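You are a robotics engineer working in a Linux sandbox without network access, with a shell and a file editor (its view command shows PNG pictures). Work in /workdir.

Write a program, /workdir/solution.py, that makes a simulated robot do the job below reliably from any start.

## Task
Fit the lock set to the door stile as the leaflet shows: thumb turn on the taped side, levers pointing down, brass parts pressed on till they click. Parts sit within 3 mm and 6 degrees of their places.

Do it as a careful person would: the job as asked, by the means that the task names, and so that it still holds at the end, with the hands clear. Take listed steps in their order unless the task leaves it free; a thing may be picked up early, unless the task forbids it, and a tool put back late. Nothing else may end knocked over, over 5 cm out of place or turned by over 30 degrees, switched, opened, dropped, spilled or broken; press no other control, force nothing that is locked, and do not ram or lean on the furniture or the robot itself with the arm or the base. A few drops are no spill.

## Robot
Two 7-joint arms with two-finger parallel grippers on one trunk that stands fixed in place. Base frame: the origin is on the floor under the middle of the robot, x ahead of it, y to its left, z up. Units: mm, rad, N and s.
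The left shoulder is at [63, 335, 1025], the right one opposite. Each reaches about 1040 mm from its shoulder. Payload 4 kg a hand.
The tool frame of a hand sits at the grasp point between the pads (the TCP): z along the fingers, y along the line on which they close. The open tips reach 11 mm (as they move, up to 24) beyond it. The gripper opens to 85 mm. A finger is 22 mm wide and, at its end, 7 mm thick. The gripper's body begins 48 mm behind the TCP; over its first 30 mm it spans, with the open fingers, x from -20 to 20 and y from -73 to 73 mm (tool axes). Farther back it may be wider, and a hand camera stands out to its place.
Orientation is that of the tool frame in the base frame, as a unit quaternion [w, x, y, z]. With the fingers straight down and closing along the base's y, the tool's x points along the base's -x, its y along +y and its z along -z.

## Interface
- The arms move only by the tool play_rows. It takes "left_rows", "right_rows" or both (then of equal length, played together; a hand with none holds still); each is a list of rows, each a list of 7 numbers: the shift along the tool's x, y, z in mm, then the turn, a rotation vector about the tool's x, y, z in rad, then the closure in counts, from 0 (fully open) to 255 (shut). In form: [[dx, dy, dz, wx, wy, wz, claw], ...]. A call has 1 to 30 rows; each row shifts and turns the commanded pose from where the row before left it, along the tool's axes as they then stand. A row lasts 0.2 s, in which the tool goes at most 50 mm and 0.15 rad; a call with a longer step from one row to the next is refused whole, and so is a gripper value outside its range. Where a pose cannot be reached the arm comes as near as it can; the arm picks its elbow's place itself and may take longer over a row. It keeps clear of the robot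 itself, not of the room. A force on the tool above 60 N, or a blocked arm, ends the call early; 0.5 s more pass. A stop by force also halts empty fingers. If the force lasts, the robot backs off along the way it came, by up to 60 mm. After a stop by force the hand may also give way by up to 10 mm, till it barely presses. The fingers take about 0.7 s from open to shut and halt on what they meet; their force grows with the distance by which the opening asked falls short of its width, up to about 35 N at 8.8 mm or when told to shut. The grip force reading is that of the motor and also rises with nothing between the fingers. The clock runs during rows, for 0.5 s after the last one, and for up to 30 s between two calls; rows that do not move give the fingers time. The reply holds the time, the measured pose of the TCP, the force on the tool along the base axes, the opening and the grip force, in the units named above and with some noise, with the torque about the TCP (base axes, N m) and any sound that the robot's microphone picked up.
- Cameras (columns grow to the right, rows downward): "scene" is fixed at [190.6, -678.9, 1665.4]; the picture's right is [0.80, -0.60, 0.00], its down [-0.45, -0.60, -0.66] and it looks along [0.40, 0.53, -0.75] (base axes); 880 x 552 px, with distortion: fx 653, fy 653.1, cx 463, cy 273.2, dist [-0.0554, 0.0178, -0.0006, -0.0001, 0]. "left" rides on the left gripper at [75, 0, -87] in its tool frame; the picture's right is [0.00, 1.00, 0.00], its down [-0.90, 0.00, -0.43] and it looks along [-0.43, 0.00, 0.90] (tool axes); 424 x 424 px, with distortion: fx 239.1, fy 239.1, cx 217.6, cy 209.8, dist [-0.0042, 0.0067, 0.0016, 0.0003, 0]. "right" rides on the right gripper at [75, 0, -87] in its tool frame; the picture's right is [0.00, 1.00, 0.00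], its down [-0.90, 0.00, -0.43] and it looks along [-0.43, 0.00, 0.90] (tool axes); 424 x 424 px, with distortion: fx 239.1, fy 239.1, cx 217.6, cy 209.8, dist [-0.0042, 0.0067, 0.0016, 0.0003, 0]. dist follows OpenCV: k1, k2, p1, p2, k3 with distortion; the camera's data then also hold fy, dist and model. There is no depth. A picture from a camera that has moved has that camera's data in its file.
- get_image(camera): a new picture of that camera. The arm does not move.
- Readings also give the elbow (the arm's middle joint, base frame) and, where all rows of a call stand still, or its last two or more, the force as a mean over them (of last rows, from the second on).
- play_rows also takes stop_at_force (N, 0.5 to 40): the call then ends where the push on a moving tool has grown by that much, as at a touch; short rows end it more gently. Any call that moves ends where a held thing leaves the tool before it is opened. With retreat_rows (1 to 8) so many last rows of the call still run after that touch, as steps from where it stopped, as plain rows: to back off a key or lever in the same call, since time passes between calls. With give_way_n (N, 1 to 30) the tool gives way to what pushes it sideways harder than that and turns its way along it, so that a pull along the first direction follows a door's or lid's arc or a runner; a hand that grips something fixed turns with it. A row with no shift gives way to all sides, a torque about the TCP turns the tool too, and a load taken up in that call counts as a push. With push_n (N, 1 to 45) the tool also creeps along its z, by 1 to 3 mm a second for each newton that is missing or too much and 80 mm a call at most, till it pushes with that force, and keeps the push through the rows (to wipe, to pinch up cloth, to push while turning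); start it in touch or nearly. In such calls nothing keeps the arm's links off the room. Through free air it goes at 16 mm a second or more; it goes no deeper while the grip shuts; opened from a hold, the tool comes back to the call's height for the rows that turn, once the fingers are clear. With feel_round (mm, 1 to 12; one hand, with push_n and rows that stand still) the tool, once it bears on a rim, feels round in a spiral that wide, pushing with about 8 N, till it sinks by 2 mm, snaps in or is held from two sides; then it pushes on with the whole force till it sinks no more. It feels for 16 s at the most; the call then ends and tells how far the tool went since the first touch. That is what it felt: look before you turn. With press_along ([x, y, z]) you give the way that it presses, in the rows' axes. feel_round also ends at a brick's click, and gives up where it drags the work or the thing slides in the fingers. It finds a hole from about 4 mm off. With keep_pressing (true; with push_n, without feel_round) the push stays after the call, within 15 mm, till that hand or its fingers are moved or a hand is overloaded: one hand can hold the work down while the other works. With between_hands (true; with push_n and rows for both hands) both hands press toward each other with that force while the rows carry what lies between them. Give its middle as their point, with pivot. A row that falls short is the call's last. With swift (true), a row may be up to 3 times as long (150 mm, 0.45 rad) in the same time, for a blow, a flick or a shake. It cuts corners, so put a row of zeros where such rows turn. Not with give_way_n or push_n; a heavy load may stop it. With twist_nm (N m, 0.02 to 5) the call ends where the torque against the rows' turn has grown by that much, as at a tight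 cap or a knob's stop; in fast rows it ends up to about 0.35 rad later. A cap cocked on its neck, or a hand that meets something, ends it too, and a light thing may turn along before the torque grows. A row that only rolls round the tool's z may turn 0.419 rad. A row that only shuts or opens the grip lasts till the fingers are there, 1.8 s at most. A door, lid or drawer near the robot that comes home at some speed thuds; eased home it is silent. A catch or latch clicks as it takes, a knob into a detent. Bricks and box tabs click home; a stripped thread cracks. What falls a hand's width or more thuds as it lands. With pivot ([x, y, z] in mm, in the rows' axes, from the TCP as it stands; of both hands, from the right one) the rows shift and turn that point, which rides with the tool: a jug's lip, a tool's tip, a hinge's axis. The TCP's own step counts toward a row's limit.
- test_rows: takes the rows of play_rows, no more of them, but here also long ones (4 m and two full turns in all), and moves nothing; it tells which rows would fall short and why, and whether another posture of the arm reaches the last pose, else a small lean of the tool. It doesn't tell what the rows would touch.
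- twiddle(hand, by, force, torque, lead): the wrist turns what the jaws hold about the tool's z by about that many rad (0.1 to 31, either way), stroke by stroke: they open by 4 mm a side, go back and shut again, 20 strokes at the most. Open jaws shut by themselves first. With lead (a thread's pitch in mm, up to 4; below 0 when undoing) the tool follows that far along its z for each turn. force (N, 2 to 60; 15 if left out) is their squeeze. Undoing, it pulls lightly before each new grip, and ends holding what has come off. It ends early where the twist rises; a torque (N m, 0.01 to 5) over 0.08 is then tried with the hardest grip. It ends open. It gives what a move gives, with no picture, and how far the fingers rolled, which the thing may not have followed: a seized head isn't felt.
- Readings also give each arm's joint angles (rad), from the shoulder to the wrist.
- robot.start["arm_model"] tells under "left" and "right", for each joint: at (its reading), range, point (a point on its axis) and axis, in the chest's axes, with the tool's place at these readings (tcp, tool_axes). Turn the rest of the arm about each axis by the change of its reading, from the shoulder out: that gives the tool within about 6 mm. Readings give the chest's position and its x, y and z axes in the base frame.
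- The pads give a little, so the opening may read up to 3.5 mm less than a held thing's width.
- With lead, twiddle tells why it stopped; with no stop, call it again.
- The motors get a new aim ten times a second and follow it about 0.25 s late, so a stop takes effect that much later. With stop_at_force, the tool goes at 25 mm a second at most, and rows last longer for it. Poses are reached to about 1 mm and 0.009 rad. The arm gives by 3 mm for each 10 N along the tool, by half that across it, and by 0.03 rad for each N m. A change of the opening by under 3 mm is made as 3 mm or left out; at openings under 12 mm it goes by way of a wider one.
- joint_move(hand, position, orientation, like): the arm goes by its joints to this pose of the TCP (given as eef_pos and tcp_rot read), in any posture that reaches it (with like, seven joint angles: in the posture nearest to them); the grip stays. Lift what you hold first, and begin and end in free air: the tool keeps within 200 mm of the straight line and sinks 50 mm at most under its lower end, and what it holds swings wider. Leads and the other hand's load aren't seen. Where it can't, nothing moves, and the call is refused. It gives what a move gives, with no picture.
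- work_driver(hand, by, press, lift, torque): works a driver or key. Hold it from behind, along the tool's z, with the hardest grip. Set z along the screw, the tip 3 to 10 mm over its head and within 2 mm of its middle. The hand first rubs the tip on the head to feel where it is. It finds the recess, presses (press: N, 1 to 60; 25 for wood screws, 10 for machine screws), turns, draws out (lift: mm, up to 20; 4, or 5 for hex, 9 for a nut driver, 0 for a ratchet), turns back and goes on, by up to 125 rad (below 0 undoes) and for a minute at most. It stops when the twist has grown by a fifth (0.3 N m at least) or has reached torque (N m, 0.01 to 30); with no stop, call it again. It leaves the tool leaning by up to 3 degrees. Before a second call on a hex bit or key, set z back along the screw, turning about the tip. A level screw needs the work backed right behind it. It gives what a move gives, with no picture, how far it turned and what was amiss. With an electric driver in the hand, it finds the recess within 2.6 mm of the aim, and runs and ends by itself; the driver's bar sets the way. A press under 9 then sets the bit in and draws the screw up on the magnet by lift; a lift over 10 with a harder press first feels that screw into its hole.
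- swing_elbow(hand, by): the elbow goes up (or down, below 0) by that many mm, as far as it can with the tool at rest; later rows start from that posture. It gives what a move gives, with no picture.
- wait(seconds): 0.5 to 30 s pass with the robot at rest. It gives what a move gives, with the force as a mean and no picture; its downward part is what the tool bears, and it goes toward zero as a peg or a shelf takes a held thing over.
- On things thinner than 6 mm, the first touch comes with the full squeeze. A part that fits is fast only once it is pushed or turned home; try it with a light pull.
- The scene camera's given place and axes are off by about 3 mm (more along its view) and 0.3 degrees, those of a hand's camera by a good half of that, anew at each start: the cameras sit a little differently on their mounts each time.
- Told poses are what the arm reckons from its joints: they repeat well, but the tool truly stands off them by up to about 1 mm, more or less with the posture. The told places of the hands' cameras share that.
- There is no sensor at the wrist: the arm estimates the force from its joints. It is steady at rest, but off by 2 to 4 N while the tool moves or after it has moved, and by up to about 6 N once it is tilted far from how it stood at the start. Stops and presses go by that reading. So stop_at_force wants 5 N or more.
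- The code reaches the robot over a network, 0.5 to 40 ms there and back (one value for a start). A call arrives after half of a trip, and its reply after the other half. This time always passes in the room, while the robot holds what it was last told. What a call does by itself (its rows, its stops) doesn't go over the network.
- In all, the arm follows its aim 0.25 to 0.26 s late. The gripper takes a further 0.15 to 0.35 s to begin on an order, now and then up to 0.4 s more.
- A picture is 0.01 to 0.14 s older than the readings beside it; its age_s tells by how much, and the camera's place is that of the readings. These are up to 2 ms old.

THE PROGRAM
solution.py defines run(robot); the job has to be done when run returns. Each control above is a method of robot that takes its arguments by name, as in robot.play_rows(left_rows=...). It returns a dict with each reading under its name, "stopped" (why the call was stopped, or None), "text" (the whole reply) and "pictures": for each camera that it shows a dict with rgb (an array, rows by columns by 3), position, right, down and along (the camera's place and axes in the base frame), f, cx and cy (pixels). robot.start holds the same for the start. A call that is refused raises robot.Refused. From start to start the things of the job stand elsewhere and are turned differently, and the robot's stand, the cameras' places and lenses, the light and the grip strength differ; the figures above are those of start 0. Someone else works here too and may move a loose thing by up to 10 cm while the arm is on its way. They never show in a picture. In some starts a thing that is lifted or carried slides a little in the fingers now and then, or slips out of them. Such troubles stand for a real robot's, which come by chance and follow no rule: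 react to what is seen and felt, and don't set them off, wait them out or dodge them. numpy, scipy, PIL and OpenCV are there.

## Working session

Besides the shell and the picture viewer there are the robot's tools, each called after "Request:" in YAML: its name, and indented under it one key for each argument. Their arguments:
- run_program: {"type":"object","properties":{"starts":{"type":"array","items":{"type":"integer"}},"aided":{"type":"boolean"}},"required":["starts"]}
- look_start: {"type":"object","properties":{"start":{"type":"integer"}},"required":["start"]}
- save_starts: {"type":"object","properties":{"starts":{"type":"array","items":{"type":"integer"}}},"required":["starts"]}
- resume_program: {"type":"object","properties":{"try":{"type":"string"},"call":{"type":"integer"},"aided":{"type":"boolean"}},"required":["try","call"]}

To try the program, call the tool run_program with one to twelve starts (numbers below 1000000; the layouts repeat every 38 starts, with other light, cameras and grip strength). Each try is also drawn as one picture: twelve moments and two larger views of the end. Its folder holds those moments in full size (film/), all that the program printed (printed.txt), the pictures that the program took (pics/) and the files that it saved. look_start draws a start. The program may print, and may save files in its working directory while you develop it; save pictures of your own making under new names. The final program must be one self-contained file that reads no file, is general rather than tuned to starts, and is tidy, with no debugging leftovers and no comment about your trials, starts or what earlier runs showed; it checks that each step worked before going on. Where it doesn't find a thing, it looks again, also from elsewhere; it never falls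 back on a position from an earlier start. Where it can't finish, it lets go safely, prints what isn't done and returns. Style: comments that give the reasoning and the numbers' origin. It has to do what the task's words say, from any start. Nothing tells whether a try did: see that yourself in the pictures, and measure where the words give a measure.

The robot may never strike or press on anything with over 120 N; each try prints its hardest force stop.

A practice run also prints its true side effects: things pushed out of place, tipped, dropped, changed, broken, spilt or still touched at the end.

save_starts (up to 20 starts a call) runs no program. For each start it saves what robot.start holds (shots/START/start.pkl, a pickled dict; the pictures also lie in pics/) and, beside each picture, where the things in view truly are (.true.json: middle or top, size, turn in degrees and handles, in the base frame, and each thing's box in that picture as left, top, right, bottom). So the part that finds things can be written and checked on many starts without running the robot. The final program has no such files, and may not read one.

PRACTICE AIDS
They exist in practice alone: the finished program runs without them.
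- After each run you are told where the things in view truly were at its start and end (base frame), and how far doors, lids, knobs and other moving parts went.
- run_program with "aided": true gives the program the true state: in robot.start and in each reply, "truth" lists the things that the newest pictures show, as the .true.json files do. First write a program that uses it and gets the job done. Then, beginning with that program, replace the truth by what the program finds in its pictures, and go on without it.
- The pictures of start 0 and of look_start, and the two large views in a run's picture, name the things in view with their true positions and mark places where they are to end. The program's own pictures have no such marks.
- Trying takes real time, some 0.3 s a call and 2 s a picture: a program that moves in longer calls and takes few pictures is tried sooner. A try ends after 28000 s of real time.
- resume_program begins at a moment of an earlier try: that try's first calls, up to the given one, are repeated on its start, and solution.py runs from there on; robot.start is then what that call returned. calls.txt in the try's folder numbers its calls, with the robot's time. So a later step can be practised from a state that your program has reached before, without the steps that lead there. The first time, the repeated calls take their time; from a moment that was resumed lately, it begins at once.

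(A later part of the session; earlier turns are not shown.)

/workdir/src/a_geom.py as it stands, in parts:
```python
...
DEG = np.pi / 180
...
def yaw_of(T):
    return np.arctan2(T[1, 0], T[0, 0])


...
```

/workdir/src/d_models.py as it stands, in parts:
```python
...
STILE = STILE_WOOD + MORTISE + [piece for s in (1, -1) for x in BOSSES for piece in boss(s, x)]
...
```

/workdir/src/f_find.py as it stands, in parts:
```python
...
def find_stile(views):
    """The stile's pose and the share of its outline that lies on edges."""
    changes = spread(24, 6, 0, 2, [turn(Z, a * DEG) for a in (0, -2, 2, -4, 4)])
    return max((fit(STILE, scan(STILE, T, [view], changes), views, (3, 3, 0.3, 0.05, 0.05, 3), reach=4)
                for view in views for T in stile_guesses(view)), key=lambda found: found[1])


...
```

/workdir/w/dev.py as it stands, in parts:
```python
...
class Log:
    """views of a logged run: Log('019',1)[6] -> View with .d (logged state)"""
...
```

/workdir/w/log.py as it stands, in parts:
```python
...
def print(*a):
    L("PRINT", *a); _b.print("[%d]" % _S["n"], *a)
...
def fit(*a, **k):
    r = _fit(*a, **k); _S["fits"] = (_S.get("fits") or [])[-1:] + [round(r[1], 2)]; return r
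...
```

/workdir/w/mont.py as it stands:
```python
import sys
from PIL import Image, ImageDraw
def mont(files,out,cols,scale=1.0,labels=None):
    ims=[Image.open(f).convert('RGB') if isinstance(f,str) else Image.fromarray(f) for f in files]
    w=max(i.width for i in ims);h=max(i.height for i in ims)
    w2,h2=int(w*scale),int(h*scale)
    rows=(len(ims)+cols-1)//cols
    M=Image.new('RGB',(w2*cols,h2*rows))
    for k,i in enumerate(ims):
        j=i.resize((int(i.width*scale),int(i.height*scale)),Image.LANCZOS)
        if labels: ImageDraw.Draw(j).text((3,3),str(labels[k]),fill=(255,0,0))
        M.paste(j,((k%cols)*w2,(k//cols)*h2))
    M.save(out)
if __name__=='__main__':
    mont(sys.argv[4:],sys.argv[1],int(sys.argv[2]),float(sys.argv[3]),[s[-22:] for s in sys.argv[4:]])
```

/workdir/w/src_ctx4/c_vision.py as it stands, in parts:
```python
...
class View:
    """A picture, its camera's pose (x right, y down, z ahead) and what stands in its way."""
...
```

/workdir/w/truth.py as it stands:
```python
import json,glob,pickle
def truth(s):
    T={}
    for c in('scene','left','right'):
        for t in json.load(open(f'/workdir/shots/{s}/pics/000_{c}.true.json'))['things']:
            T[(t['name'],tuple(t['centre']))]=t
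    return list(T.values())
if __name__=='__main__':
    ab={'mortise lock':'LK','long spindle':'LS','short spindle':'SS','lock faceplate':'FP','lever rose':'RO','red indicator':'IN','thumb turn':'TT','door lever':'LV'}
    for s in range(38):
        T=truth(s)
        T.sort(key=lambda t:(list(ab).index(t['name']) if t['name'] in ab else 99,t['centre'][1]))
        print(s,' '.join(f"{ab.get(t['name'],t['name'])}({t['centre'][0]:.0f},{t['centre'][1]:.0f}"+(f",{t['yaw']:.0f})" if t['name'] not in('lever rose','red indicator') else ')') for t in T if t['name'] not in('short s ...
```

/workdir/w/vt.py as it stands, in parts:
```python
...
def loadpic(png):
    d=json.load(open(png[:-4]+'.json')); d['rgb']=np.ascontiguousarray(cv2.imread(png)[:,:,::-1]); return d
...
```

Request:
run_program:
  starts: [524,525,526,527,528,529,530,531,532,533,534,535]
  aided: true

```text
start 524: the program ran to its end; ended at 1601 s after 955 calls; force stops 0; side effects: none; picture: runs/032_start524/film.png
truly, at the start (base frame, mm): mortise lock middle [589.0, 365.0, 799.0], turned -128.0 degrees; long spindle middle [429.0, -418.0, 764.0], turned -100.0 degrees; short spindle middle [370.0, -408.0, 763.0], turned -100.0 degrees; lock faceplate middle [488.0, -429.0, 761.0], turned -10.0 degrees; lever rose middle [601.0, 187.0, 745.0], turned -150.0 degrees; lever rose middle [382.0, -120.0, 745.0], turned 123.0 degrees; red indicator middle [451.0, 118.0, 750.0], turned -28.0 degrees; thumb turn middle [538.0, -102.0, 758.0], turned -10.0 degrees; door lever middle [612.0, 77.0, 749.0], turned -172.0 degrees; door lever middle [572.0, -177.0, 749.0], turned 173.0 degrees
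truly, at the end (base frame, mm): mortise lock middle [570.0, -50.0, 887.0], turned -90.0 degrees; lock faceplate middle [570.0, -50.0, 919.0], turned -90.0 degrees; lever rose middle [531.0, -16.0, 861.0], turned 179.0 degrees; lever rose middle [531.0, -77.0, 863.0], turned 0.0 degrees; red indicator middle [609.0, -17.0, 863.0], turned -180.0 degrees; thumb turn middle [609.0, -90.0, 863.0], turned 3.0 degrees; door lever middle [531.0, -110.0, 818.0], turned 1.0 degrees; door lever middle [531.0, 11.0, 818.0], turned -177.0 degrees; parts rest middle [434.0, -419.0, 750.0], turned -100.0 degrees; lock holder middle [589.0, 365.0, 760.0], turned -128.0 degrees
[533] left rose: the fingers shut to 0 mm, not to 50
[725] The rose sits in its place, but no click was heard.
[955] The lock set is fitted.
time 1600.7 calls 955 cpu 114

start 525: the program ran to its end; ended at 1151 s after 726 calls; force stops 0; side effects: none; picture: runs/032_start525/film.png
truly, at the start (base frame, mm): mortise lock middle [542.0, 406.0, 799.0], turned -82.0 degrees; long spindle middle [554.0, -298.0, 764.0], turned -70.0 degrees; short spindle middle [497.0, -319.0, 763.0], turned -70.0 degrees; lock faceplate middle [610.0, -277.0, 761.0], turned 20.0 degrees; lever rose middle [450.0, 260.0, 745.0], turned -31.0 degrees; lever rose middle [601.0, -51.0, 745.0], turned 16.0 degrees; red indicator middle [766.0, 315.0, 750.0], turned -90.0 degrees; thumb turn middle [401.0, 19.0, 758.0], turned -27.0 degrees; door lever middle [610.0, 220.0, 749.0], turned -148.0 degrees; door lever middle [533.0, -136.0, 749.0], turned 178.0 degrees
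truly, at the end (base frame, mm): mortise lock middle [570.0, 100.0, 887.0], turned -90.0 degrees; long spindle middle [531.0, 99.0, 863.0], turned 90.0 degrees; lock faceplate middle [570.0, 100.0, 919.0], turned -90.0 degrees; lever rose middle [531.0, 127.0, 863.0], turned 180.0 degrees; lever rose middle [531.0, 73.0, 863.0], turned 0.0 degrees; red indicator middle [609.0, 133.0, 863.0], turned 0.0 degrees; thumb turn middle [609.0, 59.0, 863.0], turned 8.0 degrees; door lever middle [532.0, 39.0, 818.0], turned 1.0 degrees; door lever middle [530.0, 161.0, 818.0], turned -180.0 degrees; lock holder middle [542.0, 406.0, 760.0], turned -82.0 degrees
[726] The lock set is fitted.
time 1151.1 calls 726 cpu 77

start 526: the program ran to its end; ended at 1634 s after 1024 calls; force stops 0; side effects: none; picture: runs/032_start526/film.png
truly, at the start (base frame, mm): mortise lock middle [683.0, 410.0, 799.0], turned -69.0 degrees; long spindle middle [614.0, -368.0, 764.0], turned -111.0 degrees; short spindle middle [558.0, -347.0, 763.0], turned -111.0 degrees; lock faceplate middle [670.0, -389.0, 761.0], turned -21.0 degrees; lever rose middle [459.0, 324.0, 745.0], turned 8.0 degrees; lever rose middle [796.0, 188.0, 745.0], turned -81.0 degrees; red indicator middle [572.0, 155.0, 750.0], turned -60.0 degrees; thumb turn middle [758.0, -90.0, 758.0], turned -12.0 degrees; door lever middle [583.0, 255.0, 749.0], turned -179.0 degrees; door lever middle [610.0, -85.0, 749.0], turned 157.0 degrees
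truly, at the end (base frame, mm): mortise lock middle [620.0, 50.0, 887.0], turned -90.0 degrees; lock faceplate middle [620.0, 50.0, 919.0], turned -90.0 degrees; lever rose middle [581.0, 77.0, 863.0], turned 180.0 degrees; red indicator middle [659.0, 83.0, 863.0], turned 180.0 degrees; door lever middle [580.0, -13.0, 815.0], turned 90.0 degrees; door lever middle [580.0, 111.0, 818.0], turned -180.0 degrees
[1024] Not done: right lever, left lever
time 1634.2 calls 1024 cpu 99

start 527: the program ran to its end; ended at 1112 s after 725 calls; force stops 1, the hardest at 62 N; side effects: none; picture: runs/032_start527/film.png
truly, at the start (base frame, mm): mortise lock middle [678.0, 201.0, 799.0], turned -68.0 degrees; long spindle middle [528.0, -430.0, 764.0], turned -99.0 degrees; short spindle middle [469.0, -421.0, 763.0], turned -99.0 degrees; lock faceplate middle [588.0, -439.0, 761.0], turned -9.0 degrees; lever rose middle [523.0, 276.0, 745.0], turned -48.0 degrees; lever rose middle [630.0, -272.0, 745.0], turned 95.0 degrees; red indicator middle [631.0, -11.0, 750.0], turned 90.0 degrees; thumb turn middle [430.0, -132.0, 758.0], turned 80.0 degrees; door lever middle [505.0, 136.0, 749.0], turned 177.0 degrees; door lever middle [527.0, -257.0, 749.0], turned 174.0 degrees
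truly, at the end (base frame, mm): mortise lock middle [620.0, -100.0, 887.0], turned -90.0 degrees; lock faceplate middle [620.0, -100.0, 919.0], turned -90.0 degrees; lever rose middle [581.0, -73.0, 863.0], turned 0.0 degrees; lever rose middle [581.0, -127.0, 863.0], turned -180.0 degrees; red indicator middle [659.0, -67.0, 863.0], turned 0.0 degrees; thumb turn middle [659.0, -140.0, 863.0], turned 4.0 degrees; door lever middle [582.0, -160.0, 818.0], turned 0.0 degrees; door lever middle [581.0, -39.0, 818.0], turned -178.0 degrees; parts rest middle [533.0, -430.0, 750.0], turned -99.0 degrees
[724] The lock set is fitted.
time 1111.7 calls 724 cpu 75

start 528: the program ran to its end; ended at 1166 s after 767 calls; force stops 0; side effects: none; picture: runs/032_start528/film.png
truly, at the start (base frame, mm): mortise lock middle [640.0, 434.0, 799.0], turned -79.0 degrees; long spindle middle [609.0, -389.0, 764.0], turned -99.0 degrees; short spindle middle [550.0, -380.0, 763.0], turned -99.0 degrees; lock faceplate middle [668.0, -399.0, 761.0], turned -9.0 degrees; lever rose middle [701.0, 249.0, 745.0], turned 78.0 degrees; lever rose middle [401.0, -118.0, 745.0], turned -42.0 degrees; red indicator middle [647.0, 117.0, 750.0], turned 115.0 degrees; thumb turn middle [385.0, -200.0, 758.0], turned 57.0 degrees; door lever middle [520.0, 261.0, 749.0], turned 148.0 degrees; door lever middle [540.0, -161.0, 749.0], turned -178.0 degrees
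truly, at the end (base frame, mm): mortise lock middle [570.0, 0.0, 887.0], turned -90.0 degrees; lock faceplate middle [570.0, 0.0, 919.0], turned -90.0 degrees; lever rose middle [531.0, 27.0, 863.0], turned 0.0 degrees; lever rose middle [531.0, -27.0, 863.0], turned -180.0 degrees; red indicator middle [609.0, 33.0, 863.0], turned 0.0 degrees; thumb turn middle [609.0, -41.0, 863.0], turned -3.0 degrees; door lever middle [532.0, -61.0, 818.0], turned 1.0 degrees; door lever middle [531.0, 61.0, 818.0], turned -176.0 degrees
[766] The lock set is fitted.
time 1165.5 calls 766 cpu 77

start 529: the program ran to its end; ended at 1856 s after 1085 calls; force stops 0; side effects: none; picture: runs/032_start529/film.png
truly, at the start (base frame, mm): mortise lock middle [482.0, 303.0, 799.0], turned -117.0 degrees; long spindle middle [669.0, -465.0, 764.0], turned -110.0 degrees; short spindle middle [612.0, -444.0, 763.0], turned -110.0 degrees; lock faceplate middle [725.0, -485.0, 761.0], turned -20.0 degrees; lever rose middle [820.0, -7.0, 745.0], turned 68.0 degrees; lever rose middle [508.0, -417.0, 745.0], turned -7.0 degrees; red indicator middle [583.0, 3.0, 750.0], turned 88.0 degrees; thumb turn middle [597.0, -177.0, 758.0], turned -153.0 degrees; door lever middle [589.0, 139.0, 749.0], turned 154.0 degrees; door lever middle [573.0, -298.0, 749.0], turned -170.0 degrees; lock holder middle [482.0, 303.0, 760.0], turned -117.0 degrees
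truly, at the end (base frame, mm): mortise lock middle [620.0, -99.0, 887.0], turned -90.0 degrees; lock faceplate middle [620.0, -99.0, 919.0], turned -90.0 degrees; lever rose middle [581.0, -73.0, 863.0], turned -180.0 degrees; lever rose middle [581.0, -127.0, 863.0], turned -180.0 degrees; red indicator middle [659.0, -67.0, 863.0], turned 0.0 degrees; thumb turn middle [659.0, -140.0, 863.0], turned -1.0 degrees; door lever middle [582.0, -160.0, 818.0], turned 0.0 degrees; door lever middle [581.0, -39.0, 818.0], turned -174.0 degrees; lock holder middle [478.0, 301.0, 760.0], turned -115.0 degrees
[31] lock: it slipped out of the fingers
[282] long spindle: the fingers shut to 0 mm, not to 8
[300] long spindle: the fingers shut to 0 mm, not to 8
[320] long spindle: the fingers shut to 0 mm, not to 8
[483] indicator: it slipped out of the fingers
[529] indicator: it slipped out of the fingers
[695] left rose: it slipped out of the fingers
[876] left lever: it slipped out of the fingers
[994] right lever: it slipped out of the fingers
[1084] The lock set is fitted.
time 1856.3 calls 1084 cpu 180

start 530: the program ran to its end; ended at 1254 s after 762 calls; force stops 0; side effects: none; picture: runs/032_start530/film.png
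truly, at the start (base frame, mm): mortise lock middle [592.0, 442.0, 799.0], turned -79.0 degrees; long spindle middle [665.0, -258.0, 764.0], turned -58.0 degrees; short spindle middle [614.0, -290.0, 763.0], turned -58.0 degrees; lock faceplate middle [716.0, -227.0, 761.0], turned 32.0 degrees; lever rose middle [433.0, 103.0, 745.0], turned -156.0 degrees; lever rose middle [598.0, 178.0, 745.0], turned -42.0 degrees; red indicator middle [818.0, 299.0, 750.0], turned -62.0 degrees; thumb turn middle [437.0, -28.0, 758.0], turned 167.0 degrees; door lever middle [467.0, 303.0, 749.0], turned -165.0 degrees; door lever middle [546.0, -57.0, 749.0], turned -149.0 degrees
truly, at the end (base frame, mm): mortise lock middle [620.0, 100.0, 887.0], turned -90.0 degrees; lever rose middle [581.0, 73.0, 863.0], turned 0.0 degrees; thumb turn middle [659.0, 59.0, 863.0], turned -178.0 degrees; door lever middle [582.0, 39.0, 818.0], turned 1.0 degrees; door lever middle [581.0, 161.0, 818.0], turned -179.0 degrees; lock holder middle [592.0, 442.0, 760.0], turned -79.0 degrees
[762] The lock set is fitted.
time 1254.4 calls 762 cpu 91

start 531: the program ran to its end; ended at 859 s after 525 calls; force stops 0; side effects: none; picture: runs/032_start531/film.png
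truly, at the start (base frame, mm): mortise lock middle [715.0, 244.0, 799.0], turned -74.0 degrees; long spindle middle [632.0, -486.0, 764.0], turned -124.0 degrees; short spindle middle [583.0, -452.0, 763.0], turned -124.0 degrees; lock faceplate middle [682.0, -520.0, 761.0], turned -34.0 degrees; lever rose middle [566.0, -197.0, 745.0], turned -154.0 degrees; lever rose middle [470.0, -337.0, 745.0], turned 51.0 degrees; red indicator middle [538.0, 256.0, 750.0], turned 88.0 degrees; thumb turn middle [425.0, -522.0, 758.0], turned -31.0 degrees; door lever middle [500.0, 126.0, 749.0], turned 165.0 degrees; door lever middle [641.0, -305.0, 749.0], turned 145.0 degrees
truly, at the end (base frame, mm): mortise lock middle [620.0, -100.0, 887.0], turned -90.0 degrees; long spindle middle [581.0, -101.0, 863.0], turned -90.0 degrees; lock faceplate middle [620.0, -100.0, 919.0], turned -90.0 degrees; lever rose middle [1046.0, 94.0, 765.0], turned 9.0 degrees; lever rose middle [470.0, -337.0, 745.0], turned 51.0 degrees; red indicator middle [659.0, -67.0, 863.0], turned 0.0 degrees; thumb turn middle [659.0, -140.0, 863.0], turned -3.0 degrees; door lever middle [500.0, 126.0, 749.0], turned 165.0 degrees; door lever middle [641.0, -305.0, 749.0], turned 145.0 degrees
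[448] left rose: it slipped out of the fingers
[523] left rose: it wasn't found
[523] Stopped: the left rose couldn't be fitted
[525] Not done: right rose, left rose, right lever, left lever
time 859.0 calls 525 cpu 89

start 532: the program ran to its end; ended at 1153 s after 723 calls; force stops 0; side effects: none; picture: runs/032_start532/film.png
truly, at the start (base frame, mm): mortise lock middle [538.0, 296.0, 799.0], turned -54.0 degrees; long spindle middle [635.0, -457.0, 764.0], turned -99.0 degrees; short spindle middle [576.0, -448.0, 763.0], turned -99.0 degrees; lock faceplate middle [694.0, -467.0, 761.0], turned -9.0 degrees; lever rose middle [681.0, -224.0, 745.0], turned -168.0 degrees; lever rose middle [693.0, -304.0, 745.0], turned -77.0 degrees; red indicator middle [774.0, 208.0, 750.0], turned -22.0 degrees; thumb turn middle [490.0, -188.0, 758.0], turned 99.0 degrees; door lever middle [712.0, 38.0, 749.0], turned 145.0 degrees; door lever middle [542.0, -318.0, 749.0], turned 162.0 degrees; lock holder middle [538.0, 296.0, 760.0], turned -54.0 degrees
truly, at the end (base frame, mm): mortise lock middle [670.0, -100.0, 887.0], turned -90.0 degrees; long spindle middle [631.0, -102.0, 863.0], turned 90.0 degrees; lock faceplate middle [670.0, -100.0, 919.0], turned -90.0 degrees; lever rose middle [631.0, -73.0, 863.0], turned 0.0 degrees; lever rose middle [631.0, -127.0, 863.0], turned 0.0 degrees; red indicator middle [709.0, -67.0, 863.0], turned -180.0 degrees; thumb turn middle [709.0, -141.0, 863.0], turned -2.0 degrees; door lever middle [631.0, -161.0, 818.0], turned 174.0 degrees; door lever middle [631.0, -39.0, 818.0], turned -179.0 degrees; lock holder middle [538.0, 296.0, 760.0], turned -54.0 degrees
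[722] The lock set is fitted.
time 1152.7 calls 722 cpu 84

start 533: the program ran to its end; ended at 2658 s after 1583 calls; force stops 0; side effects: none; picture: runs/032_start533/film.png
truly, at the start (base frame, mm): mortise lock middle [760.0, 331.0, 799.0], turned -72.0 degrees; long spindle middle [690.0, -265.0, 764.0], turned -94.0 degrees; short spindle middle [630.0, -261.0, 763.0], turned -94.0 degrees; lock faceplate middle [749.0, -269.0, 761.0], turned -4.0 degrees; lever rose middle [641.0, -59.0, 745.0], turned 177.0 degrees; lever rose middle [769.0, 165.0, 745.0], turned -150.0 degrees; red indicator middle [495.0, 409.0, 750.0], turned -170.0 degrees; thumb turn middle [545.0, -201.0, 758.0], turned 6.0 degrees; door lever middle [651.0, 198.0, 749.0], turned -143.0 degrees; door lever middle [534.0, -115.0, 749.0], turned -173.0 degrees
truly, at the end (base frame, mm): mortise lock middle [670.0, 50.0, 887.0], turned -90.0 degrees; long spindle middle [631.0, 50.0, 863.0], turned -90.0 degrees; lock faceplate middle [670.0, 50.0, 919.0], turned -90.0 degrees; lever rose middle [641.0, -59.0, 745.0], turned 177.0 degrees; lever rose middle [769.0, 165.0, 745.0], turned -150.0 degrees; red indicator middle [709.0, 83.0, 863.0], turned -180.0 degrees; thumb turn middle [468.0, 6.0, 758.0], turned -90.0 degrees; door lever middle [651.0, 198.0, 749.0], turned -143.0 degrees; door lever middle [534.0, -115.0, 749.0], turned -173.0 degrees
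[54] lock: it doesn't go in
[468] thumb turn: it doesn't go in
[511] thumb turn: it doesn't go in
[574] thumb turn: it doesn't go in
[649] thumb turn: it doesn't go in
[683] thumb turn: it doesn't go in
[750] thumb turn: it doesn't go in
[787] thumb turn: it doesn't go in
[852] thumb turn: it doesn't go in
[895] thumb turn: it doesn't go in
[980] thumb turn: it doesn't go in
[1019] thumb turn: it doesn't go in
[1116] thumb turn: it doesn't go in
[1151] thumb turn: it doesn't go in
[1217] thumb turn: it doesn't go in
[1258] thumb turn: it doesn't go in
[1324] thumb turn: it doesn't go in
[1365] thumb turn: it doesn't go in
[1431] thumb turn: it doesn't go in
[1467] thumb turn: it doesn't go in
[1527] thumb turn: it doesn't go in
[1570] thumb turn: it doesn't go in
[1582] Stopped: the thumb turn couldn't be fitted
[1583] Not done: thumb turn, right rose, left rose, right lever, left lever
time 2657.8 calls 1583 cpu 126

start 534: the program ran to its end; ended at 2712 s after 1665 calls; force stops 0; side effects: none; picture: runs/032_start534/film.png
truly, at the start (base frame, mm): mortise lock middle [733.0, 217.0, 799.0], turned -101.0 degrees; long spindle middle [504.0, -424.0, 764.0], turned -112.0 degrees; short spindle middle [448.0, -401.0, 763.0], turned -112.0 degrees; lock faceplate middle [559.0, -446.0, 761.0], turned -22.0 degrees; lever rose middle [586.0, 210.0, 745.0], turned 59.0 degrees; lever rose middle [640.0, -174.0, 745.0], turned -175.0 degrees; red indicator middle [474.0, 366.0, 750.0], turned -160.0 degrees; thumb turn middle [420.0, -286.0, 758.0], turned -97.0 degrees; door lever middle [586.0, 44.0, 749.0], turned 150.0 degrees; door lever middle [526.0, -187.0, 749.0], turned -147.0 degrees
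truly, at the end (base frame, mm): mortise lock middle [620.0, -50.0, 887.0], turned -90.0 degrees; long spindle middle [581.0, -50.0, 863.0], turned 90.0 degrees; lock faceplate middle [620.0, -50.0, 919.0], turned -90.0 degrees; lever rose middle [581.0, -23.0, 863.0], turned 180.0 degrees; lever rose middle [581.0, -77.0, 863.0], turned -180.0 degrees; red indicator middle [659.0, -17.0, 863.0], turned -180.0 degrees; thumb turn middle [659.0, -91.0, 863.0], turned 13.0 degrees; door lever middle [581.0, -111.0, 818.0], turned 179.0 degrees; door lever middle [638.0, 88.0, 749.0], turned -96.0 degrees; parts rest middle [508.0, -425.0, 750.0], turned -112.0 degrees
[77] short spindle: it slipped out of the fingers
[99] short spindle: it slipped out of the fingers
[653] The rose sits in its place, but no click was heard.
[754] left lever: it slipped out of the fingers
[1103] left lever: it slipped out of the fingers
[1665] Not done: indicator, thumb turn, right lever, left lever
time 2712.2 calls 1665 cpu 175

start 535: the program ran to its end; ended at 1368 s after 811 calls; force stops 0; side effects: none; picture: runs/032_start535/film.png
truly, at the start (base frame, mm): mortise lock middle [607.0, 121.0, 799.0], turned -53.0 degrees; long spindle middle [554.0, -702.0, 764.0], turned -53.0 degrees; short spindle middle [506.0, -738.0, 763.0], turned -53.0 degrees; lock faceplate middle [601.0, -665.0, 761.0], turned 37.0 degrees; lever rose middle [570.0, -443.0, 745.0], turned -134.0 degrees; lever rose middle [367.0, -375.0, 745.0], turned -72.0 degrees; red indicator middle [531.0, -228.0, 750.0], turned -169.0 degrees; thumb turn middle [348.0, -645.0, 758.0], turned -118.0 degrees; door lever middle [513.0, -137.0, 749.0], turned 170.0 degrees;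 door lever middle [374.0, -511.0, 749.0], turned 149.0 degrees; lock holder middle [607.0, 121.0, 760.0], turned -53.0 degrees
truly, at the end (base frame, mm): mortise lock middle [520.0, -299.0, 887.0], turned -90.0 degrees; long spindle middle [481.0, -301.0, 863.0], turned 90.0 degrees; lock faceplate middle [520.0, -299.0, 919.0], turned -90.0 degrees; lever rose middle [481.0, -327.0, 863.0], turned 0.0 degrees; lever rose middle [481.0, -273.0, 863.0], turned 0.0 degrees; red indicator middle [559.0, -267.0, 863.0], turned 0.0 degrees; thumb turn middle [559.0, -340.0, 863.0], turned 7.0 degrees; door lever middle [481.0, -360.0, 818.0], turned 179.0 degrees; door lever middle [482.0, -239.0, 818.0], turned 0.0 degrees
[290] indicator: it slipped out of the fingers
[337] indicator: it slipped out of the fingers
[809] The lock set is fitted.
time 1367.9 calls 809 cpu 103
```

```bash
cd /workdir; cat > w/f.sh <<'EOF'
#!/bin/bash
# f.sh RUN START FROM TO WIDTH
cut -c1-$5 /workdir/runs/$1_start$2/log.txt | grep -v -E "travel|sight" | awk -v a=$3 -v b=$4 '$1>=a && $1<=b' | cut -c1-5,12- | tr -s ' '
EOF
chmod +x w/f.sh; w/f.sh 032 533 425 515 150
```

```text
 427 refresh -> ('pic60', (array([ 547.7, -200.7, 740.6]), 5), [([545.0, -201.0, 758.0], 6.0, 0)])
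 429 creep -> False right at [ 549.8 -200.1 787.5] F[-2.6 -0.6 0.6] w20.1
 432 grasp -> width 8.2 F[ 0. 0. -0.2] off [-0.3 0. 0.1] [0. 0.2 0. ]
 434 pick -> right w8 #3
 434 insert right w8 #3
 448 held_pose pic63 w8.2 off [-10.1 -0. -10. ] [-0. 1.3 0. ] [0.27, 0.59] err [ 7.4 -0.9 9.8] tilt 90/91
 453 held_pose pic65 w8.2 off [-6. -0. -6.9] [-0. -1.2 0. ] [0.58, 0.6] err [ 4.2 -0.4 7.3] tilt 89/88
 463 tare -> [ 0.9 -0.4 -1.4] [-0.1 0.8 19.8] [ 0. -0.1 -0.3] F[0. 0. 0.] w8.2 [('l', 50.0), ('s', 52.0)]
 464 creep -> True [ 0.4 -0.3 16.3] [ 0. -0.1 -0.3] F[-0.9 -0.3 0.4] w8.2 [('l', 50.0), ('s', 52.0)]
 465 creep -> True [ 0.1 -0.1 16.2] [-0.1 0.1 -0.4] F[-1.1 -0.3 1. ] w8.2 [('l', 50.0), ('s', 52.0)]
 466 # right play_rows None stopped in row 4 (right hand): it sank and bears again, or is held from two sides; the commanded pose is now the 
 466 # ["right joints allow a turn about the tool's z of: [5.236, -1.571]", 'the right tool went since the first touch: [-0.3, 6.1, -3.9]', '
 466 rub -> 8 {'feel_round': 3} [-3.9 0.1 10.2] [-0.5 0.5 -0.4] F[-2.3 -1.2 0.5] w8.2 [('l', 50.0), ('s', 52.0)]
 468 creep -> True [-4.1 -0.6 10.3] [ 0.1 0.1 -0.3] F[-1. -1.1 0.3] w8.2 [('l', 50.0), ('s', 52.0)]
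 468 PRINT thumb turn: it doesn't go in
 468 recover 
 470 insert right w8 #3
 485 held_pose pic68 w8.2 off [-8.1 -0. -9.9] [-0. -0.5 0. ] [0.59, 0.58] err [ 6.4 -1. 10.1] tilt 91/91
 490 held_pose pic70 w8.2 off [-5.4 -0. -6.6] [-0. -1.2 0. ] [0.55, 0.55] err [ 4.4 -0.8 6.4] tilt 91/90
 500 tare -> [ 0.3 1. -3.3] [-0.4 -0.2 20. ] [ 0. 0.3 -0.1] F[0. 0. 0.] w8.2 [('l', 50.0), ('s', 52.0)]
 501 creep -> True [-0.2 -0.8 15.6] [ 0. 0.5 -0.1] F[-0.2 0.3 1.5] w8.2 [('l', 50.0), ('s', 52.0)]
 502 creep -> True [-0.3 -0.3 16. ] [-0.1 0.2 -0.2] F[ 0.4 -0.1 0.4] w8.2 [('l', 50.0), ('s', 52.0)]
 503 # right play_rows None stopped in row 4 (right hand): it sank and bears again, or is held from two sides; the commanded pose is now the 
 503 # ["right joints allow a turn about the tool's z of: [5.236, -1.745]", 'the right tool went since the first touch: [-1.0, 5.9, -2.5]', '
 503 rub -> 8 {'feel_round': 3} [-3.1 0. 9.9] [-0.6 0.7 0.2] F[ 1. -1.6 -0. ] w8.2 [('l', 50.0), ('s', 52.0)]
 505 creep -> True [-3. -0.4 9.9] [-0. 0.3 0.3] F[ 0.8 -1. 0.3] w8.2 [('l', 50.0), ('s', 52.0)]
 506 # right play_rows None stopped in row 4 (right hand): it sank and bears again, or is held from two sides; the commanded pose is now the 
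 506 # ["right joints allow a turn about the tool's z of: [5.236, -1.745]", 'the right tool went since the first touch: [-1.8, -0.4, -0.1]', 
 506 rub -> 8 {'feel_round': 3} [-3.2 0.2 10.1] [-1.5 0. 0. ] F[ 1.5 -2.4 1.5] w8.2 [('l', 50.0), ('s', 52.0)]
 508 creep -> True [-3.7 0.1 9.9] [ 0.2 -0. 0. ] F[ 2.8 -1.2 1.3] w8.2 [('l', 50.0), ('s', 52.0)]
 509 # ["right joints allow a turn about the tool's z of: [5.236, -1.571]", 'the right tool went since the first touch: [0.0, 0.2, 0.7]']
 509 rub -> 8 {'feel_round': 3} [-3.6 0. 9.6] [ 0.3 1.2 -0.7] F[ 3.5 -3.5 6.5] w8.2 [('l', 50.0), ('s', 52.0)]
 511 creep -> True [-3.6 0.3 9.7] [ 0.3 0.3 -1.1] F[ 3. -1.9 3.4] w8.2 [('l', 50.0), ('s', 52.0)]
 511 PRINT thumb turn: it doesn't go in
 511 recover 
 513 set_down 
 513 pick -> 0.7 right #3 z[ 0. 0.2 -1. ]
```

```bash
cd /workdir; cat w/lv.py; python3 w/lv.py 032 600 2 533:63 533:65 2>&1 | tail -2; grep -E "sight stile pic6[1-5]" runs/032_start533/log.txt | cut -c1-120
```

```text
# lv.py RUN size cols [o] start:idx,idx ...
from dev import *
run,size,cols=sys.argv[1],int(sys.argv[2]),int(sys.argv[3]); ov='o' in sys.argv; ims=[]
for a in sys.argv[4:]:
    if a=='o': continue
    st,idx=a.split(':'); lg=Log(run,st)
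    for i in idx.split(','):
        v=lg[int(i)]; im=overlay(v,items(v) if ov else [],S=2); cv2.putText(im,f'{st}:{i}',(10,40),0,1.3,(255,0,255),3); ims.append(im)
tile(ims,cols,size)
 446   710   sight stile pic62 [670.4  50.9 920.6] [ 0.2 -0.1 -0. ] 0.76
 448   711   sight stile pic63 [675.3  57.5 921. ] [ 0.  -0.   3.5] 0.43
 451   714   sight stile pic64 [670.3  50.8 920.5] [ 0.2 -0.1 -0.1] 0.76
 453   715   sight stile pic65 [674.7  57.6 921. ] [0.  0.  3.7] 0.45
```

View /workdir/w/m.png

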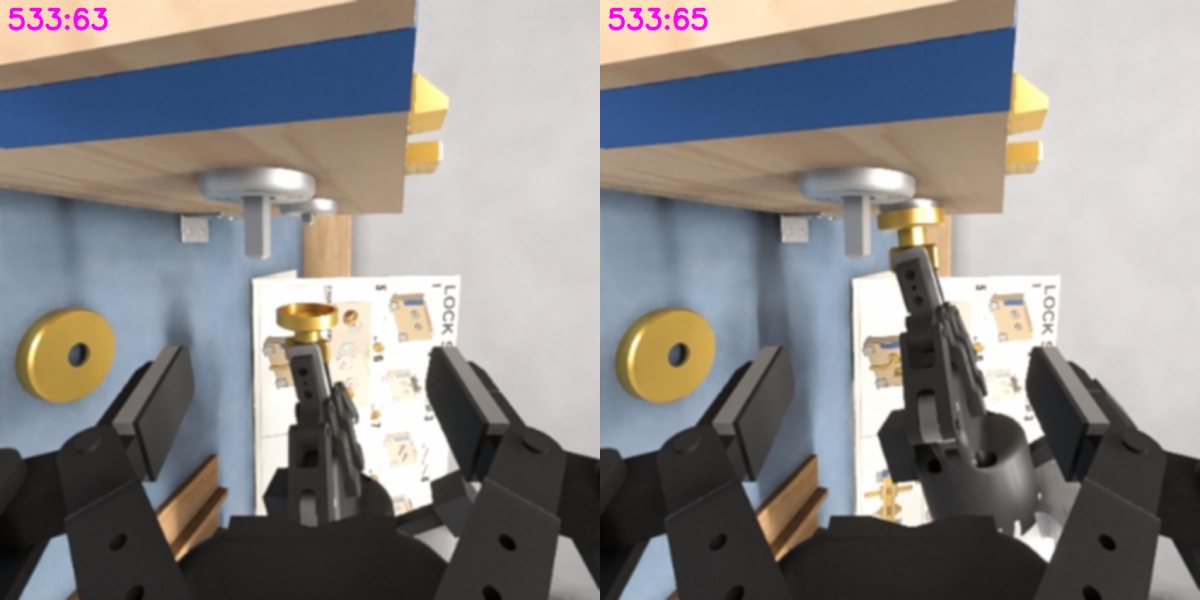

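```bash
cd /workdir; grep "survey ->" runs/032_start533/log.txt | cut -c1-90;  grep -E "sight stile" runs/032_start533/log.txt | head -50 | awk '{print $5,$6,$7,$8,$9,$10,$11,$12,$13,$14}' | tr -d '[]' | awk '{printf "%s|", $0} END{print ""}' | tr -s ' ' | cut -c1-2200; for s in 524 525 526 527 528 529 530 531 532 533 534 535; do grep "survey ->" runs/032_start$s/log.txt | cut -c22-70; done
```

```text
   7    17 survey -> [671.6  54.9 919.6] [ 0.  -0.   2.9] leaflet [ 881.7 -244.6] lock[760
pic7 671.2 55.2 920. 0. -0. 2.5 0.27|pic8 670.1 51.7 921. 0.1 -0. 0.2 0.78|pic9 671.3 54.9 919.5 0. -0. 2.5 0.27 |pic10 670.1 51.8 921.1 0.1 -0. 0.2 0.78 |pic12 671.5 55.2 920.2 0. -0. 2.6 0.28 |pic13 670.1 51.7 920.9 0.1 0. 0.2 0.81 |pic14 671.6 55.1 919.4 0. -0. 2.4 0.3 |pic15 670.2 51.7 921.1 0.1 0. 0.2 0.79 |pic16 669.5 53.5 919.7 0.1 -0. 1.6 0.68 |pic20 670.3 50.7 920.3 0.1 -0.1 -0.1 0.69 |pic21 672.9 57. 919.4 0. 0.1 2.9 0.47 |pic22 670.2 50.3 920.4 0.3 -0.1 -0.1 0.66 |pic23 673. 56.9 919.4 0. 0.1 2.9 0.49 |pic24 670.4 50.9 920.4 0.2 -0.1 0. 0.76|pic25 670.2 53. 918.6 -0. -0. 3.7 0.18 |pic26 671.3 50.2 918.4 0. -0.1 2.1 0.23 |pic27 669.7 49.9 919.6 0. 0.1 0. 0.68 |pic31 669.7 54.4 917.6 0.1 0. 1.1 0.63 |pic32 672.2 54.4 920.5 0. -0. 1.9 0.46 |pic33 670.1 51.8 919.2 0.3 -0.2 0.6 0.58 |pic34 671.9 53.9 920.5 0. -0. 1.7 0.47 |pic35 670.6 50.8 920.4 0. -0. 0.1 0.74 |pic36 669.8 49.8 919.8 -0. 0. 0. 0.75 |pic40 671.9 52.6 918.5 0. -0. 2.5 0.27 |pic41 670.1 51.1 921.5 -0. -0.2 1.2 0.6 |pic42 672.4 53.9 916.8 0. -0. 3.6 0.23 |pic43 670.1 51.2 921.4 -0. -0.2 1.1 0.54 |pic44 671.4 50.5 920.5 0. -0. 0. 0.68 |pic45 670.1 51.6 921.7 -0. -0.2 1.5 0.56 |pic49 669.7 48.7 920.7 -0.2 0. 0.1 0.69 |pic50 673.6 52.5 920.1 0. -0. 2.7 0.27 |pic51 669.6 48.8 920.5 -0.2 0. 0.1 0.66 |pic52 673.8 53.1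 920.1 0. -0. 3.2 0.3 |pic53 670.2 51.3 919.7 -0. -0.1 0.2 0.7 |pic54 670.7 52.3 920.7 0. -0. 1.6 0.28 |pic55 671.1 54.2 920.8 0. -0.1 1.9 0.46 |pic56 670.7 52.3 920.5 -0. -0. 1.9 0.28 |pic57 671.1 54.7 920.7 0. -0. 2.3 0.47 |pic58 670.7 52.4 920.6 0. -0. 2. 0.25 |pic62 670.4 50.9 920.6 0.2 -0.1 -0. 0.76|pic63 675.3 57.5 921. 0. -0. 3.5 0.43|pic64 670.3 50.8 920.5 0.2 -0.1 -0.1 0.76 |pic65 674.7 57.6 921. 0. 0. 3.7 0.45 |pic67 670.3 51. 920.6 0.2 -0.1 -0. 0.75|pic68 675.1 57.3 920.6 -0. -0. 3.5 0.4 |pic69 670.3 50.9 920.5 0.2 -0.1 -0.1 0.75 |pic70 674.8 57.5 920.6 -0. -0. 3.6 0.42 |pic74 670.6 50.8 920.4 0.2 -0.1 -0. 0.77|pic75 675. 57.3 921. 0.1 -0.1 3.5 0.45|pic76 670.5 50.8 920.4 0.2 -0.1 -0.1 0.76 |
[570.3 -51.2 920.5] [-0.   0.   0.2] leaflet [ 69
[572.3  98.  919.6] [ 0.  -0.   0.1] leaflet [ 71
[620.6  51.2 921.2] [ 0. -0.  0.] leaflet [ 828.8
[ 621.4 -100.7  920.9] [0.  0.  0.2] leaflet [ 72
[571.2   1.6 918.8] [ 0.  -0.   0.2] leaflet [ 78
[ 621.1 -100.   920.4] [-0. -0.  0.] leaflet [ 85
[620.7  97.5 920.8] [-0.   0.   0.1] leaflet [ 82
[619.7 -97.6 918.9] [0.1 0.  0.3] leaflet [ 810.9
[668.7 -99.7 920.8] [ 0.  0. -0.] leaflet [ 883.6
[671.6  54.9 919.6] [ 0.  -0.   2.9] leaflet [ 88
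[619.7 -48.9 920.8] [ 0.  -0.   0.1] leaflet [ 83
[ 521.5 -298.6  919.1] [ 0. -0. -0.] leaflet [ 68
```

```bash
cd /workdir; cat w/dev.py | cut -c1-220 | head -60; ls runs/032_start533/pics | head; ls shots | wc -l
```

```text
import sys,glob,json,pickle,os
sys.path.insert(0,'/workdir/w')
for _f in sorted(glob.glob('/workdir/src/[a-y]_*.py')): exec(compile(open(_f).read(),_f,'exec'))
from mont import mont
from vt import loadpic,save,grid
def qpose(p,q): return pose(p,Rotation.from_quat([q[1],q[2],q[3],q[0]]).as_matrix())
def overlay(view,items,S=3,crop=None,gamma=1.0,screens=()):
    im=cv2.resize(np.clip(view.rgb,0,255),None,fx=S,fy=S,interpolation=cv2.INTER_CUBIC)
    im=(255*(np.clip(im,0,255)/255)**gamma).astype(np.uint8); allp=[]
    for model,T in items:
        tr=Trace(view,model,T,3,screens)
        if not tr.count: continue
        m,w,_=tr.match(T,0.8); allp.append(tr.pixels)
        for u,ww in zip(tr.pixels,w):
            cv2.circle(im,tuple(np.round(((u+.5)*S-.5)*16).astype(int)),14,(0,255,0) if ww>0.4 else (255,0,0),-1,cv2.LINE_AA,4)
    if crop is not None and allp:
        p=np.vstack(allp); lo=np.maximum(p.min(0)-crop,0)*S; hi=(p.max(0)+crop)*S
        im=im[int(lo[1]):int(hi[1]),int(lo[0]):int(hi[0])]
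    return np.ascontiguousarray(im)
def fitshape(build,p0,obs,slack,iters=(4,3,2,1.3,1,0.8,0.8),psig=3.0):
    """obs: list of [T,[views]]; fits shape params shared and poses"""
    p=np.array(p0,float); starts=[o[0].copy() for o in obs]
    st=1/np.maximum(np.multiply(slack,[1,1,1,DEG,DEG,DEG]),1e-6)**2
    for w in iters:
      for rep in range(2):
        n=len(p); H=np.eye(n)/psig**2; g=(np.array(p0)-p)/psig**2; blocks=[]
        for o,s0 in zip(obs,starts):
            T=o[0]; off=inv(s0)@T
            A=np.diag(st); b=-st*np.r_[off[:3,3],rotvec(off)]; C=np.zeros((6,n))
            for v in o[1]:
                tr=Trace(v,build(p),T,np.ceil(2*w+1))
                if not tr.count: continue
                miss,wt,sl=tr.match(T,w); sl=sl@T[:3,:3]; J=np.hstack([sl,np.cross(tr.local,sl)]); wt=wt/(1.5*w)**2
                eye=apply(inv(T),v.eye); step=3.0*np.linalg.norm(eye)/v.focal[0]
                P0=np.vstack([e[0] for s in build(p) if s.drawn for e in s.edges(eye,step)])
                from scipy.spatial import cKDTree
                idx=cKDTree(P0).query(tr.local)[1]; Jp=np.zeros((tr.count,n))
                for k in range(n):
                    for eps in (1e-4,-1e-4):
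                        q=p.copy(); q[k]+=eps
                        P1=np.vstack([e[0] for s in build(q) if s.drawn for e in s.edges(eye,step)])
                        if len(P1)==len(P0): Jp[:,k]=(((P1-P0)[idx]/eps)*sl).sum(1); break
                A+=J.T@(wt[:,None]*J); b+=J.T@(wt*miss); C+=J.T@(wt[:,None]*Jp); H+=Jp.T@(wt[:,None]*Jp); g+=Jp.T@(wt*miss)
            Ai=np.linalg.inv(A); H-=C.T@Ai@C; g-=C.T@Ai@b; blocks.append((Ai,b,C))
        dp=np.linalg.solve(H,g); p+=dp
        for o,(Ai,b,C) in zip(obs,blocks):
            s=Ai@(b-C@dp); o[0]=o[0]@shift(*s[:3])@turn(s[3:])
    return p,np.sqrt(np.diag(np.linalg.inv(H)))
np.set_printoptions(precision=2,suppress=True,linewidth=160)
def calib(pic):
    v=View(pic,MOUNT); T=scan(OPEN_HAND,np.eye(4),[v],spread(4,4,6,0.5)); T,sc=fit(OPEN_HAND,T,[v],[1.5,1.5,2,.15,.15,.15],reach=2.5)
    return inv(T)@MOUNT,sc
class Run:
    def __init__(s,name):
        s.dir=glob.glob(f'/workdir/runs/{name}*')[0]; s.fix={}; s.mount={}; s.told={}
        st=int(s.dir.split('start')[-1])
        f=f'/workdir/shots/{st}/start.pkl'
        d=pickle.load(open(f,'rb'))
        for h in('left','right'):
            s.told[h]=inv(qpose(d[h+'_eef_pos'],d[h+'_tcp_rot']))@View(d['pictures'][h]).frame
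000_left.json
000_left.png
000_right.json
000_right.png
000_scene.json
000_scene.png
004_left.json
004_left.png
008_right.json
008_right.png
38
```

```bash
cd /workdir; sed -n '60,120p' w/dev.py | cut -c1-220; cat > w/sv1.py <<'EOF'
# replay the survey's stile fit on logged runs
from dev import *
for a in sys.argv[1:]:
  for d in sorted(glob.glob(f'/workdir/runs/{a}*')):
    run,st=d.split('/')[-1].split('_start'); lg=Log(run,st)
    scene=View(loadpic(d+'/pics/000_scene.png')); v0=[scene,lg[0],lg[1]]; side=[lg[2],lg[3]]
    T,sh=find_stile(v0)
    T2,sh2=fit(STILE,T,side,(3,3,.3,.05,.05,2),reach=4)
    print(st,T[:3,3],'%.1f %.2f'%(yaw_of(T)/DEG,sh),'|',T2[:3,3],'%.1f %.2f'%(yaw_of(T2)/DEG,sh2),flush=True)
EOF
cd w; python3 sv1.py 032 028
```

```text
            s.told[h]=inv(qpose(d[h+'_eef_pos'],d[h+'_tcp_rot']))@View(d['pictures'][h]).frame
            s.mount[h],sc=calib(d['pictures'][h])
    def files(s,h): return sorted(glob.glob(f'{s.dir}/pics/*_{h}.png'))
    def view(s,n,h,width=85):
        pic=loadpic(f'{s.dir}/pics/{n:03d}_{h}.png' if isinstance(n,int) else n)
        if h=='scene': return View(pic)
        tool=View(pic).frame@inv(s.told[h]); v=View(pic,tool@s.mount[h],[(hand_shape(width),tool)]); v.tool=tool
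        return v
def ortho(v,T,xr,yr,res):
    xs=np.arange(xr[0],xr[1],res); ys=np.arange(yr[0],yr[1],res)
    P=apply(T,np.stack([*np.meshgrid(xs,ys),np.zeros((len(ys),len(xs)))],-1))
    uv=v.project(P).astype(np.float32)
    return grid(np.clip(cv2.remap(v.rgb,uv[...,0],uv[...,1],cv2.INTER_CUBIC),0,255).astype(np.uint8),xr,yr,res)
class Fake:
    class Refused(Exception): pass
    def __init__(s,st=0): s.start=pickle.load(open(f'/workdir/shots/{st}/start.pkl','rb'))
def setj(arm,q):
    T=arm.chain(q)[2][0]; r=arm.rig.reading; x,y,z,w=Rotation.from_matrix(T[:3,:3]).as_quat()
    r[arm.name+'_joint angles']=list(q); r[arm.name+'_eef_pos']=list(T[:3,3]); r[arm.name+'_tcp_rot']=[w,x,y,z]; arm.aimed=T
def survey(run):
    S,vs=pickle.load(open(run+'/views.pkl','rb')); fs=sorted(glob.glob(run+'/pics/*.png'))
    fs=[f for n in('scene','left','right') for f in fs if f.endswith(f'000_{n}.png')]+[f for f in fs if '/000_' not in f]
    out=[]
    for f,d in zip(fs,vs):
        v=View(loadpic(f),d['frame'],[(hand_shape(85),d['tool'])] if d['tool'] is not None else []); out.append(v)
    return S,out
from truth import truth
def truepose(t):
    c=t['centre']; a=t['yaw']*DEG; n=t['name']
    if n=='mortise lock': return shift(c[0],c[1],829)@turn(Z,a+np.pi/2)
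    if n=='lock faceplate': return shift(c[0],c[1],763)@turn(Z,a+np.pi/2)
    if 'spindle' in n: return aim(c,turn(Z,a)[:3,0],Z)
    return shift(c[0],c[1],740)@turn(Z,a)
SURVEYS=sorted(glob.glob('/workdir/runs/018_start*'),key=lambda r:int(r.split('start')[-1])%38)
KINDS=make_kinds()
class Log:
    """views of a logged run: Log('019',1)[6] -> View with .d (logged state)"""
    def __init__(s,run,st):
        s.dir=f'/workdir/runs/{run}_start{st}'; s.d=pickle.load(open(s.dir+'/views.pkl','rb'))
        fs={h:sorted(glob.glob(f'{s.dir}/pics/*_{h}.png')) for h in('left','right')}
        for d in s.d: d['file']=fs[d['arm']].pop(0) if fs[d['arm']] else None
    def __len__(s): return len(s.d)
    def __getitem__(s,i):
        d=s.d[i]; v=View(loadpic(d['file']),d['frame'],[(hand_shape(d['width']),d['tool'])]); v.d=d; v.tool=d['tool']; return v
def items(v):
    out=[]
    for n,at,held,place in v.d['parts']:
        T=at if at is not None else v.d['stile']@place if place is not None else v.tool@held if held is not None else None
        if T is not None: out.append((KINDS[n].model,T))
    return out
def tile(ims,cols,size=None):
    if size: ims=[cv2.resize(i,(size,size),interpolation=cv2.INTER_AREA) for i in ims]
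    h=max(i.shape[0] for i in ims); w=max(i.shape[1] for i in ims)
    ims=[np.pad(i,((0,h-i.shape[0]),(0,w-i.shape[1]),(0,0))) for i in ims]
    while len(ims)%cols: ims.append(ims[0]*0)
    save(np.vstack([np.hstack(ims[i:i+cols]) for i in range(0,len(ims),cols)]))
524 [569.95 -49.7  918.72] 0.1 0.48 | [570.28 -51.2  920.49] 0.2 0.71
525 [569.36  99.84 919.46] 0.1 0.46 | [572.25  97.98 919.56] 0.1 0.72
526 [581.83  28.45 919.84] 4.4 0.16 | [580.71  31.91 919.98] 2.2 0.17
527 [625.68 -98.92 918.4 ] 0.1 0.54 | [ 621.44 -100.7   920.89] 0.2 0.67
528 [570.23  -0.33 919.8 ] -0.2 0.52 | [571.23   1.58 918.81] 0.2 0.73
529 [619.7  -99.99 919.08] 0.0 0.59 | [ 621.14 -100.01  920.39] 0.0 0.67
530 [620.85 100.44 918.77] 0.1 0.59 | [620.74  97.53 920.81] 0.1 0.73
531 [ 616.62 -103.68  920.21] -0.8 0.43 | [619.74 -97.6  918.9 ] 0.3 0.68
532 [668.54 -99.58 920.05] 0.1 0.45 | [668.71 -99.66 920.83] -0.0 0.69
533 [668.86  56.69 919.94] 0.2 0.43 | [671.65  54.89 919.6 ] 2.9 0.31
534 [622.7  -51.05 918.84] -0.0 0.53 | [619.68 -48.9  920.78] 0.1 0.68
535 [ 523.62 -299.34  919.37] 0.1 0.53 | [ 521.48 -298.57  919.15] -0.0 0.57
512 [ 569.1  -100.62  920.38] 0.0 0.64 | [ 570.19 -100.27  921.09] 0.0 0.71
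513 [520.25  50.43 918.6 ] 0.0 0.58 | [521.14  48.14 918.74] 0.6 0.59
514 [568.49 -51.27 920.5 ] -0.3 0.55 | [570.15 -47.91 919.99] 0.1 0.72
515 [569.13 -51.12 919.35] -0.6 0.56 | [569.86 -49.65 919.61] 0.0 0.72
516 [669.24 -51.1  919.63] 0.0 0.64 | [669.33 -51.94 920.11] 0.0 0.72
517 [ 570.23 -100.31  918.69] -0.1 0.53 | [ 571.55 -101.72  919.64] 0.1 0.75
518 [619.19 -50.15 919.12] -0.0 0.57 | [620.34 -49.85 922.38] 0.1 0.66
519 [519.93 -50.52 920.08] 0.0 0.52 | [520.46 -48.63 919.82] 0.1 0.68
520 [618.53 -49.03 920.1 ] 0.7 0.48 | [621.02 -51.91 921.21] 0.1 0.68
521 [569.8   -0.17 919.08] 0.1 0.53 | [570.77  -0.24 920.87] 0.1 0.63
522 [622.8  -98.64 918.85] 0.2 0.60 | [619.23 -99.09 919.33] 0.1 0.68
523 [570.08  50.03 919.17] 0.2 0.46 | [569.57  49.8  920.36] 0.2 0.72
```

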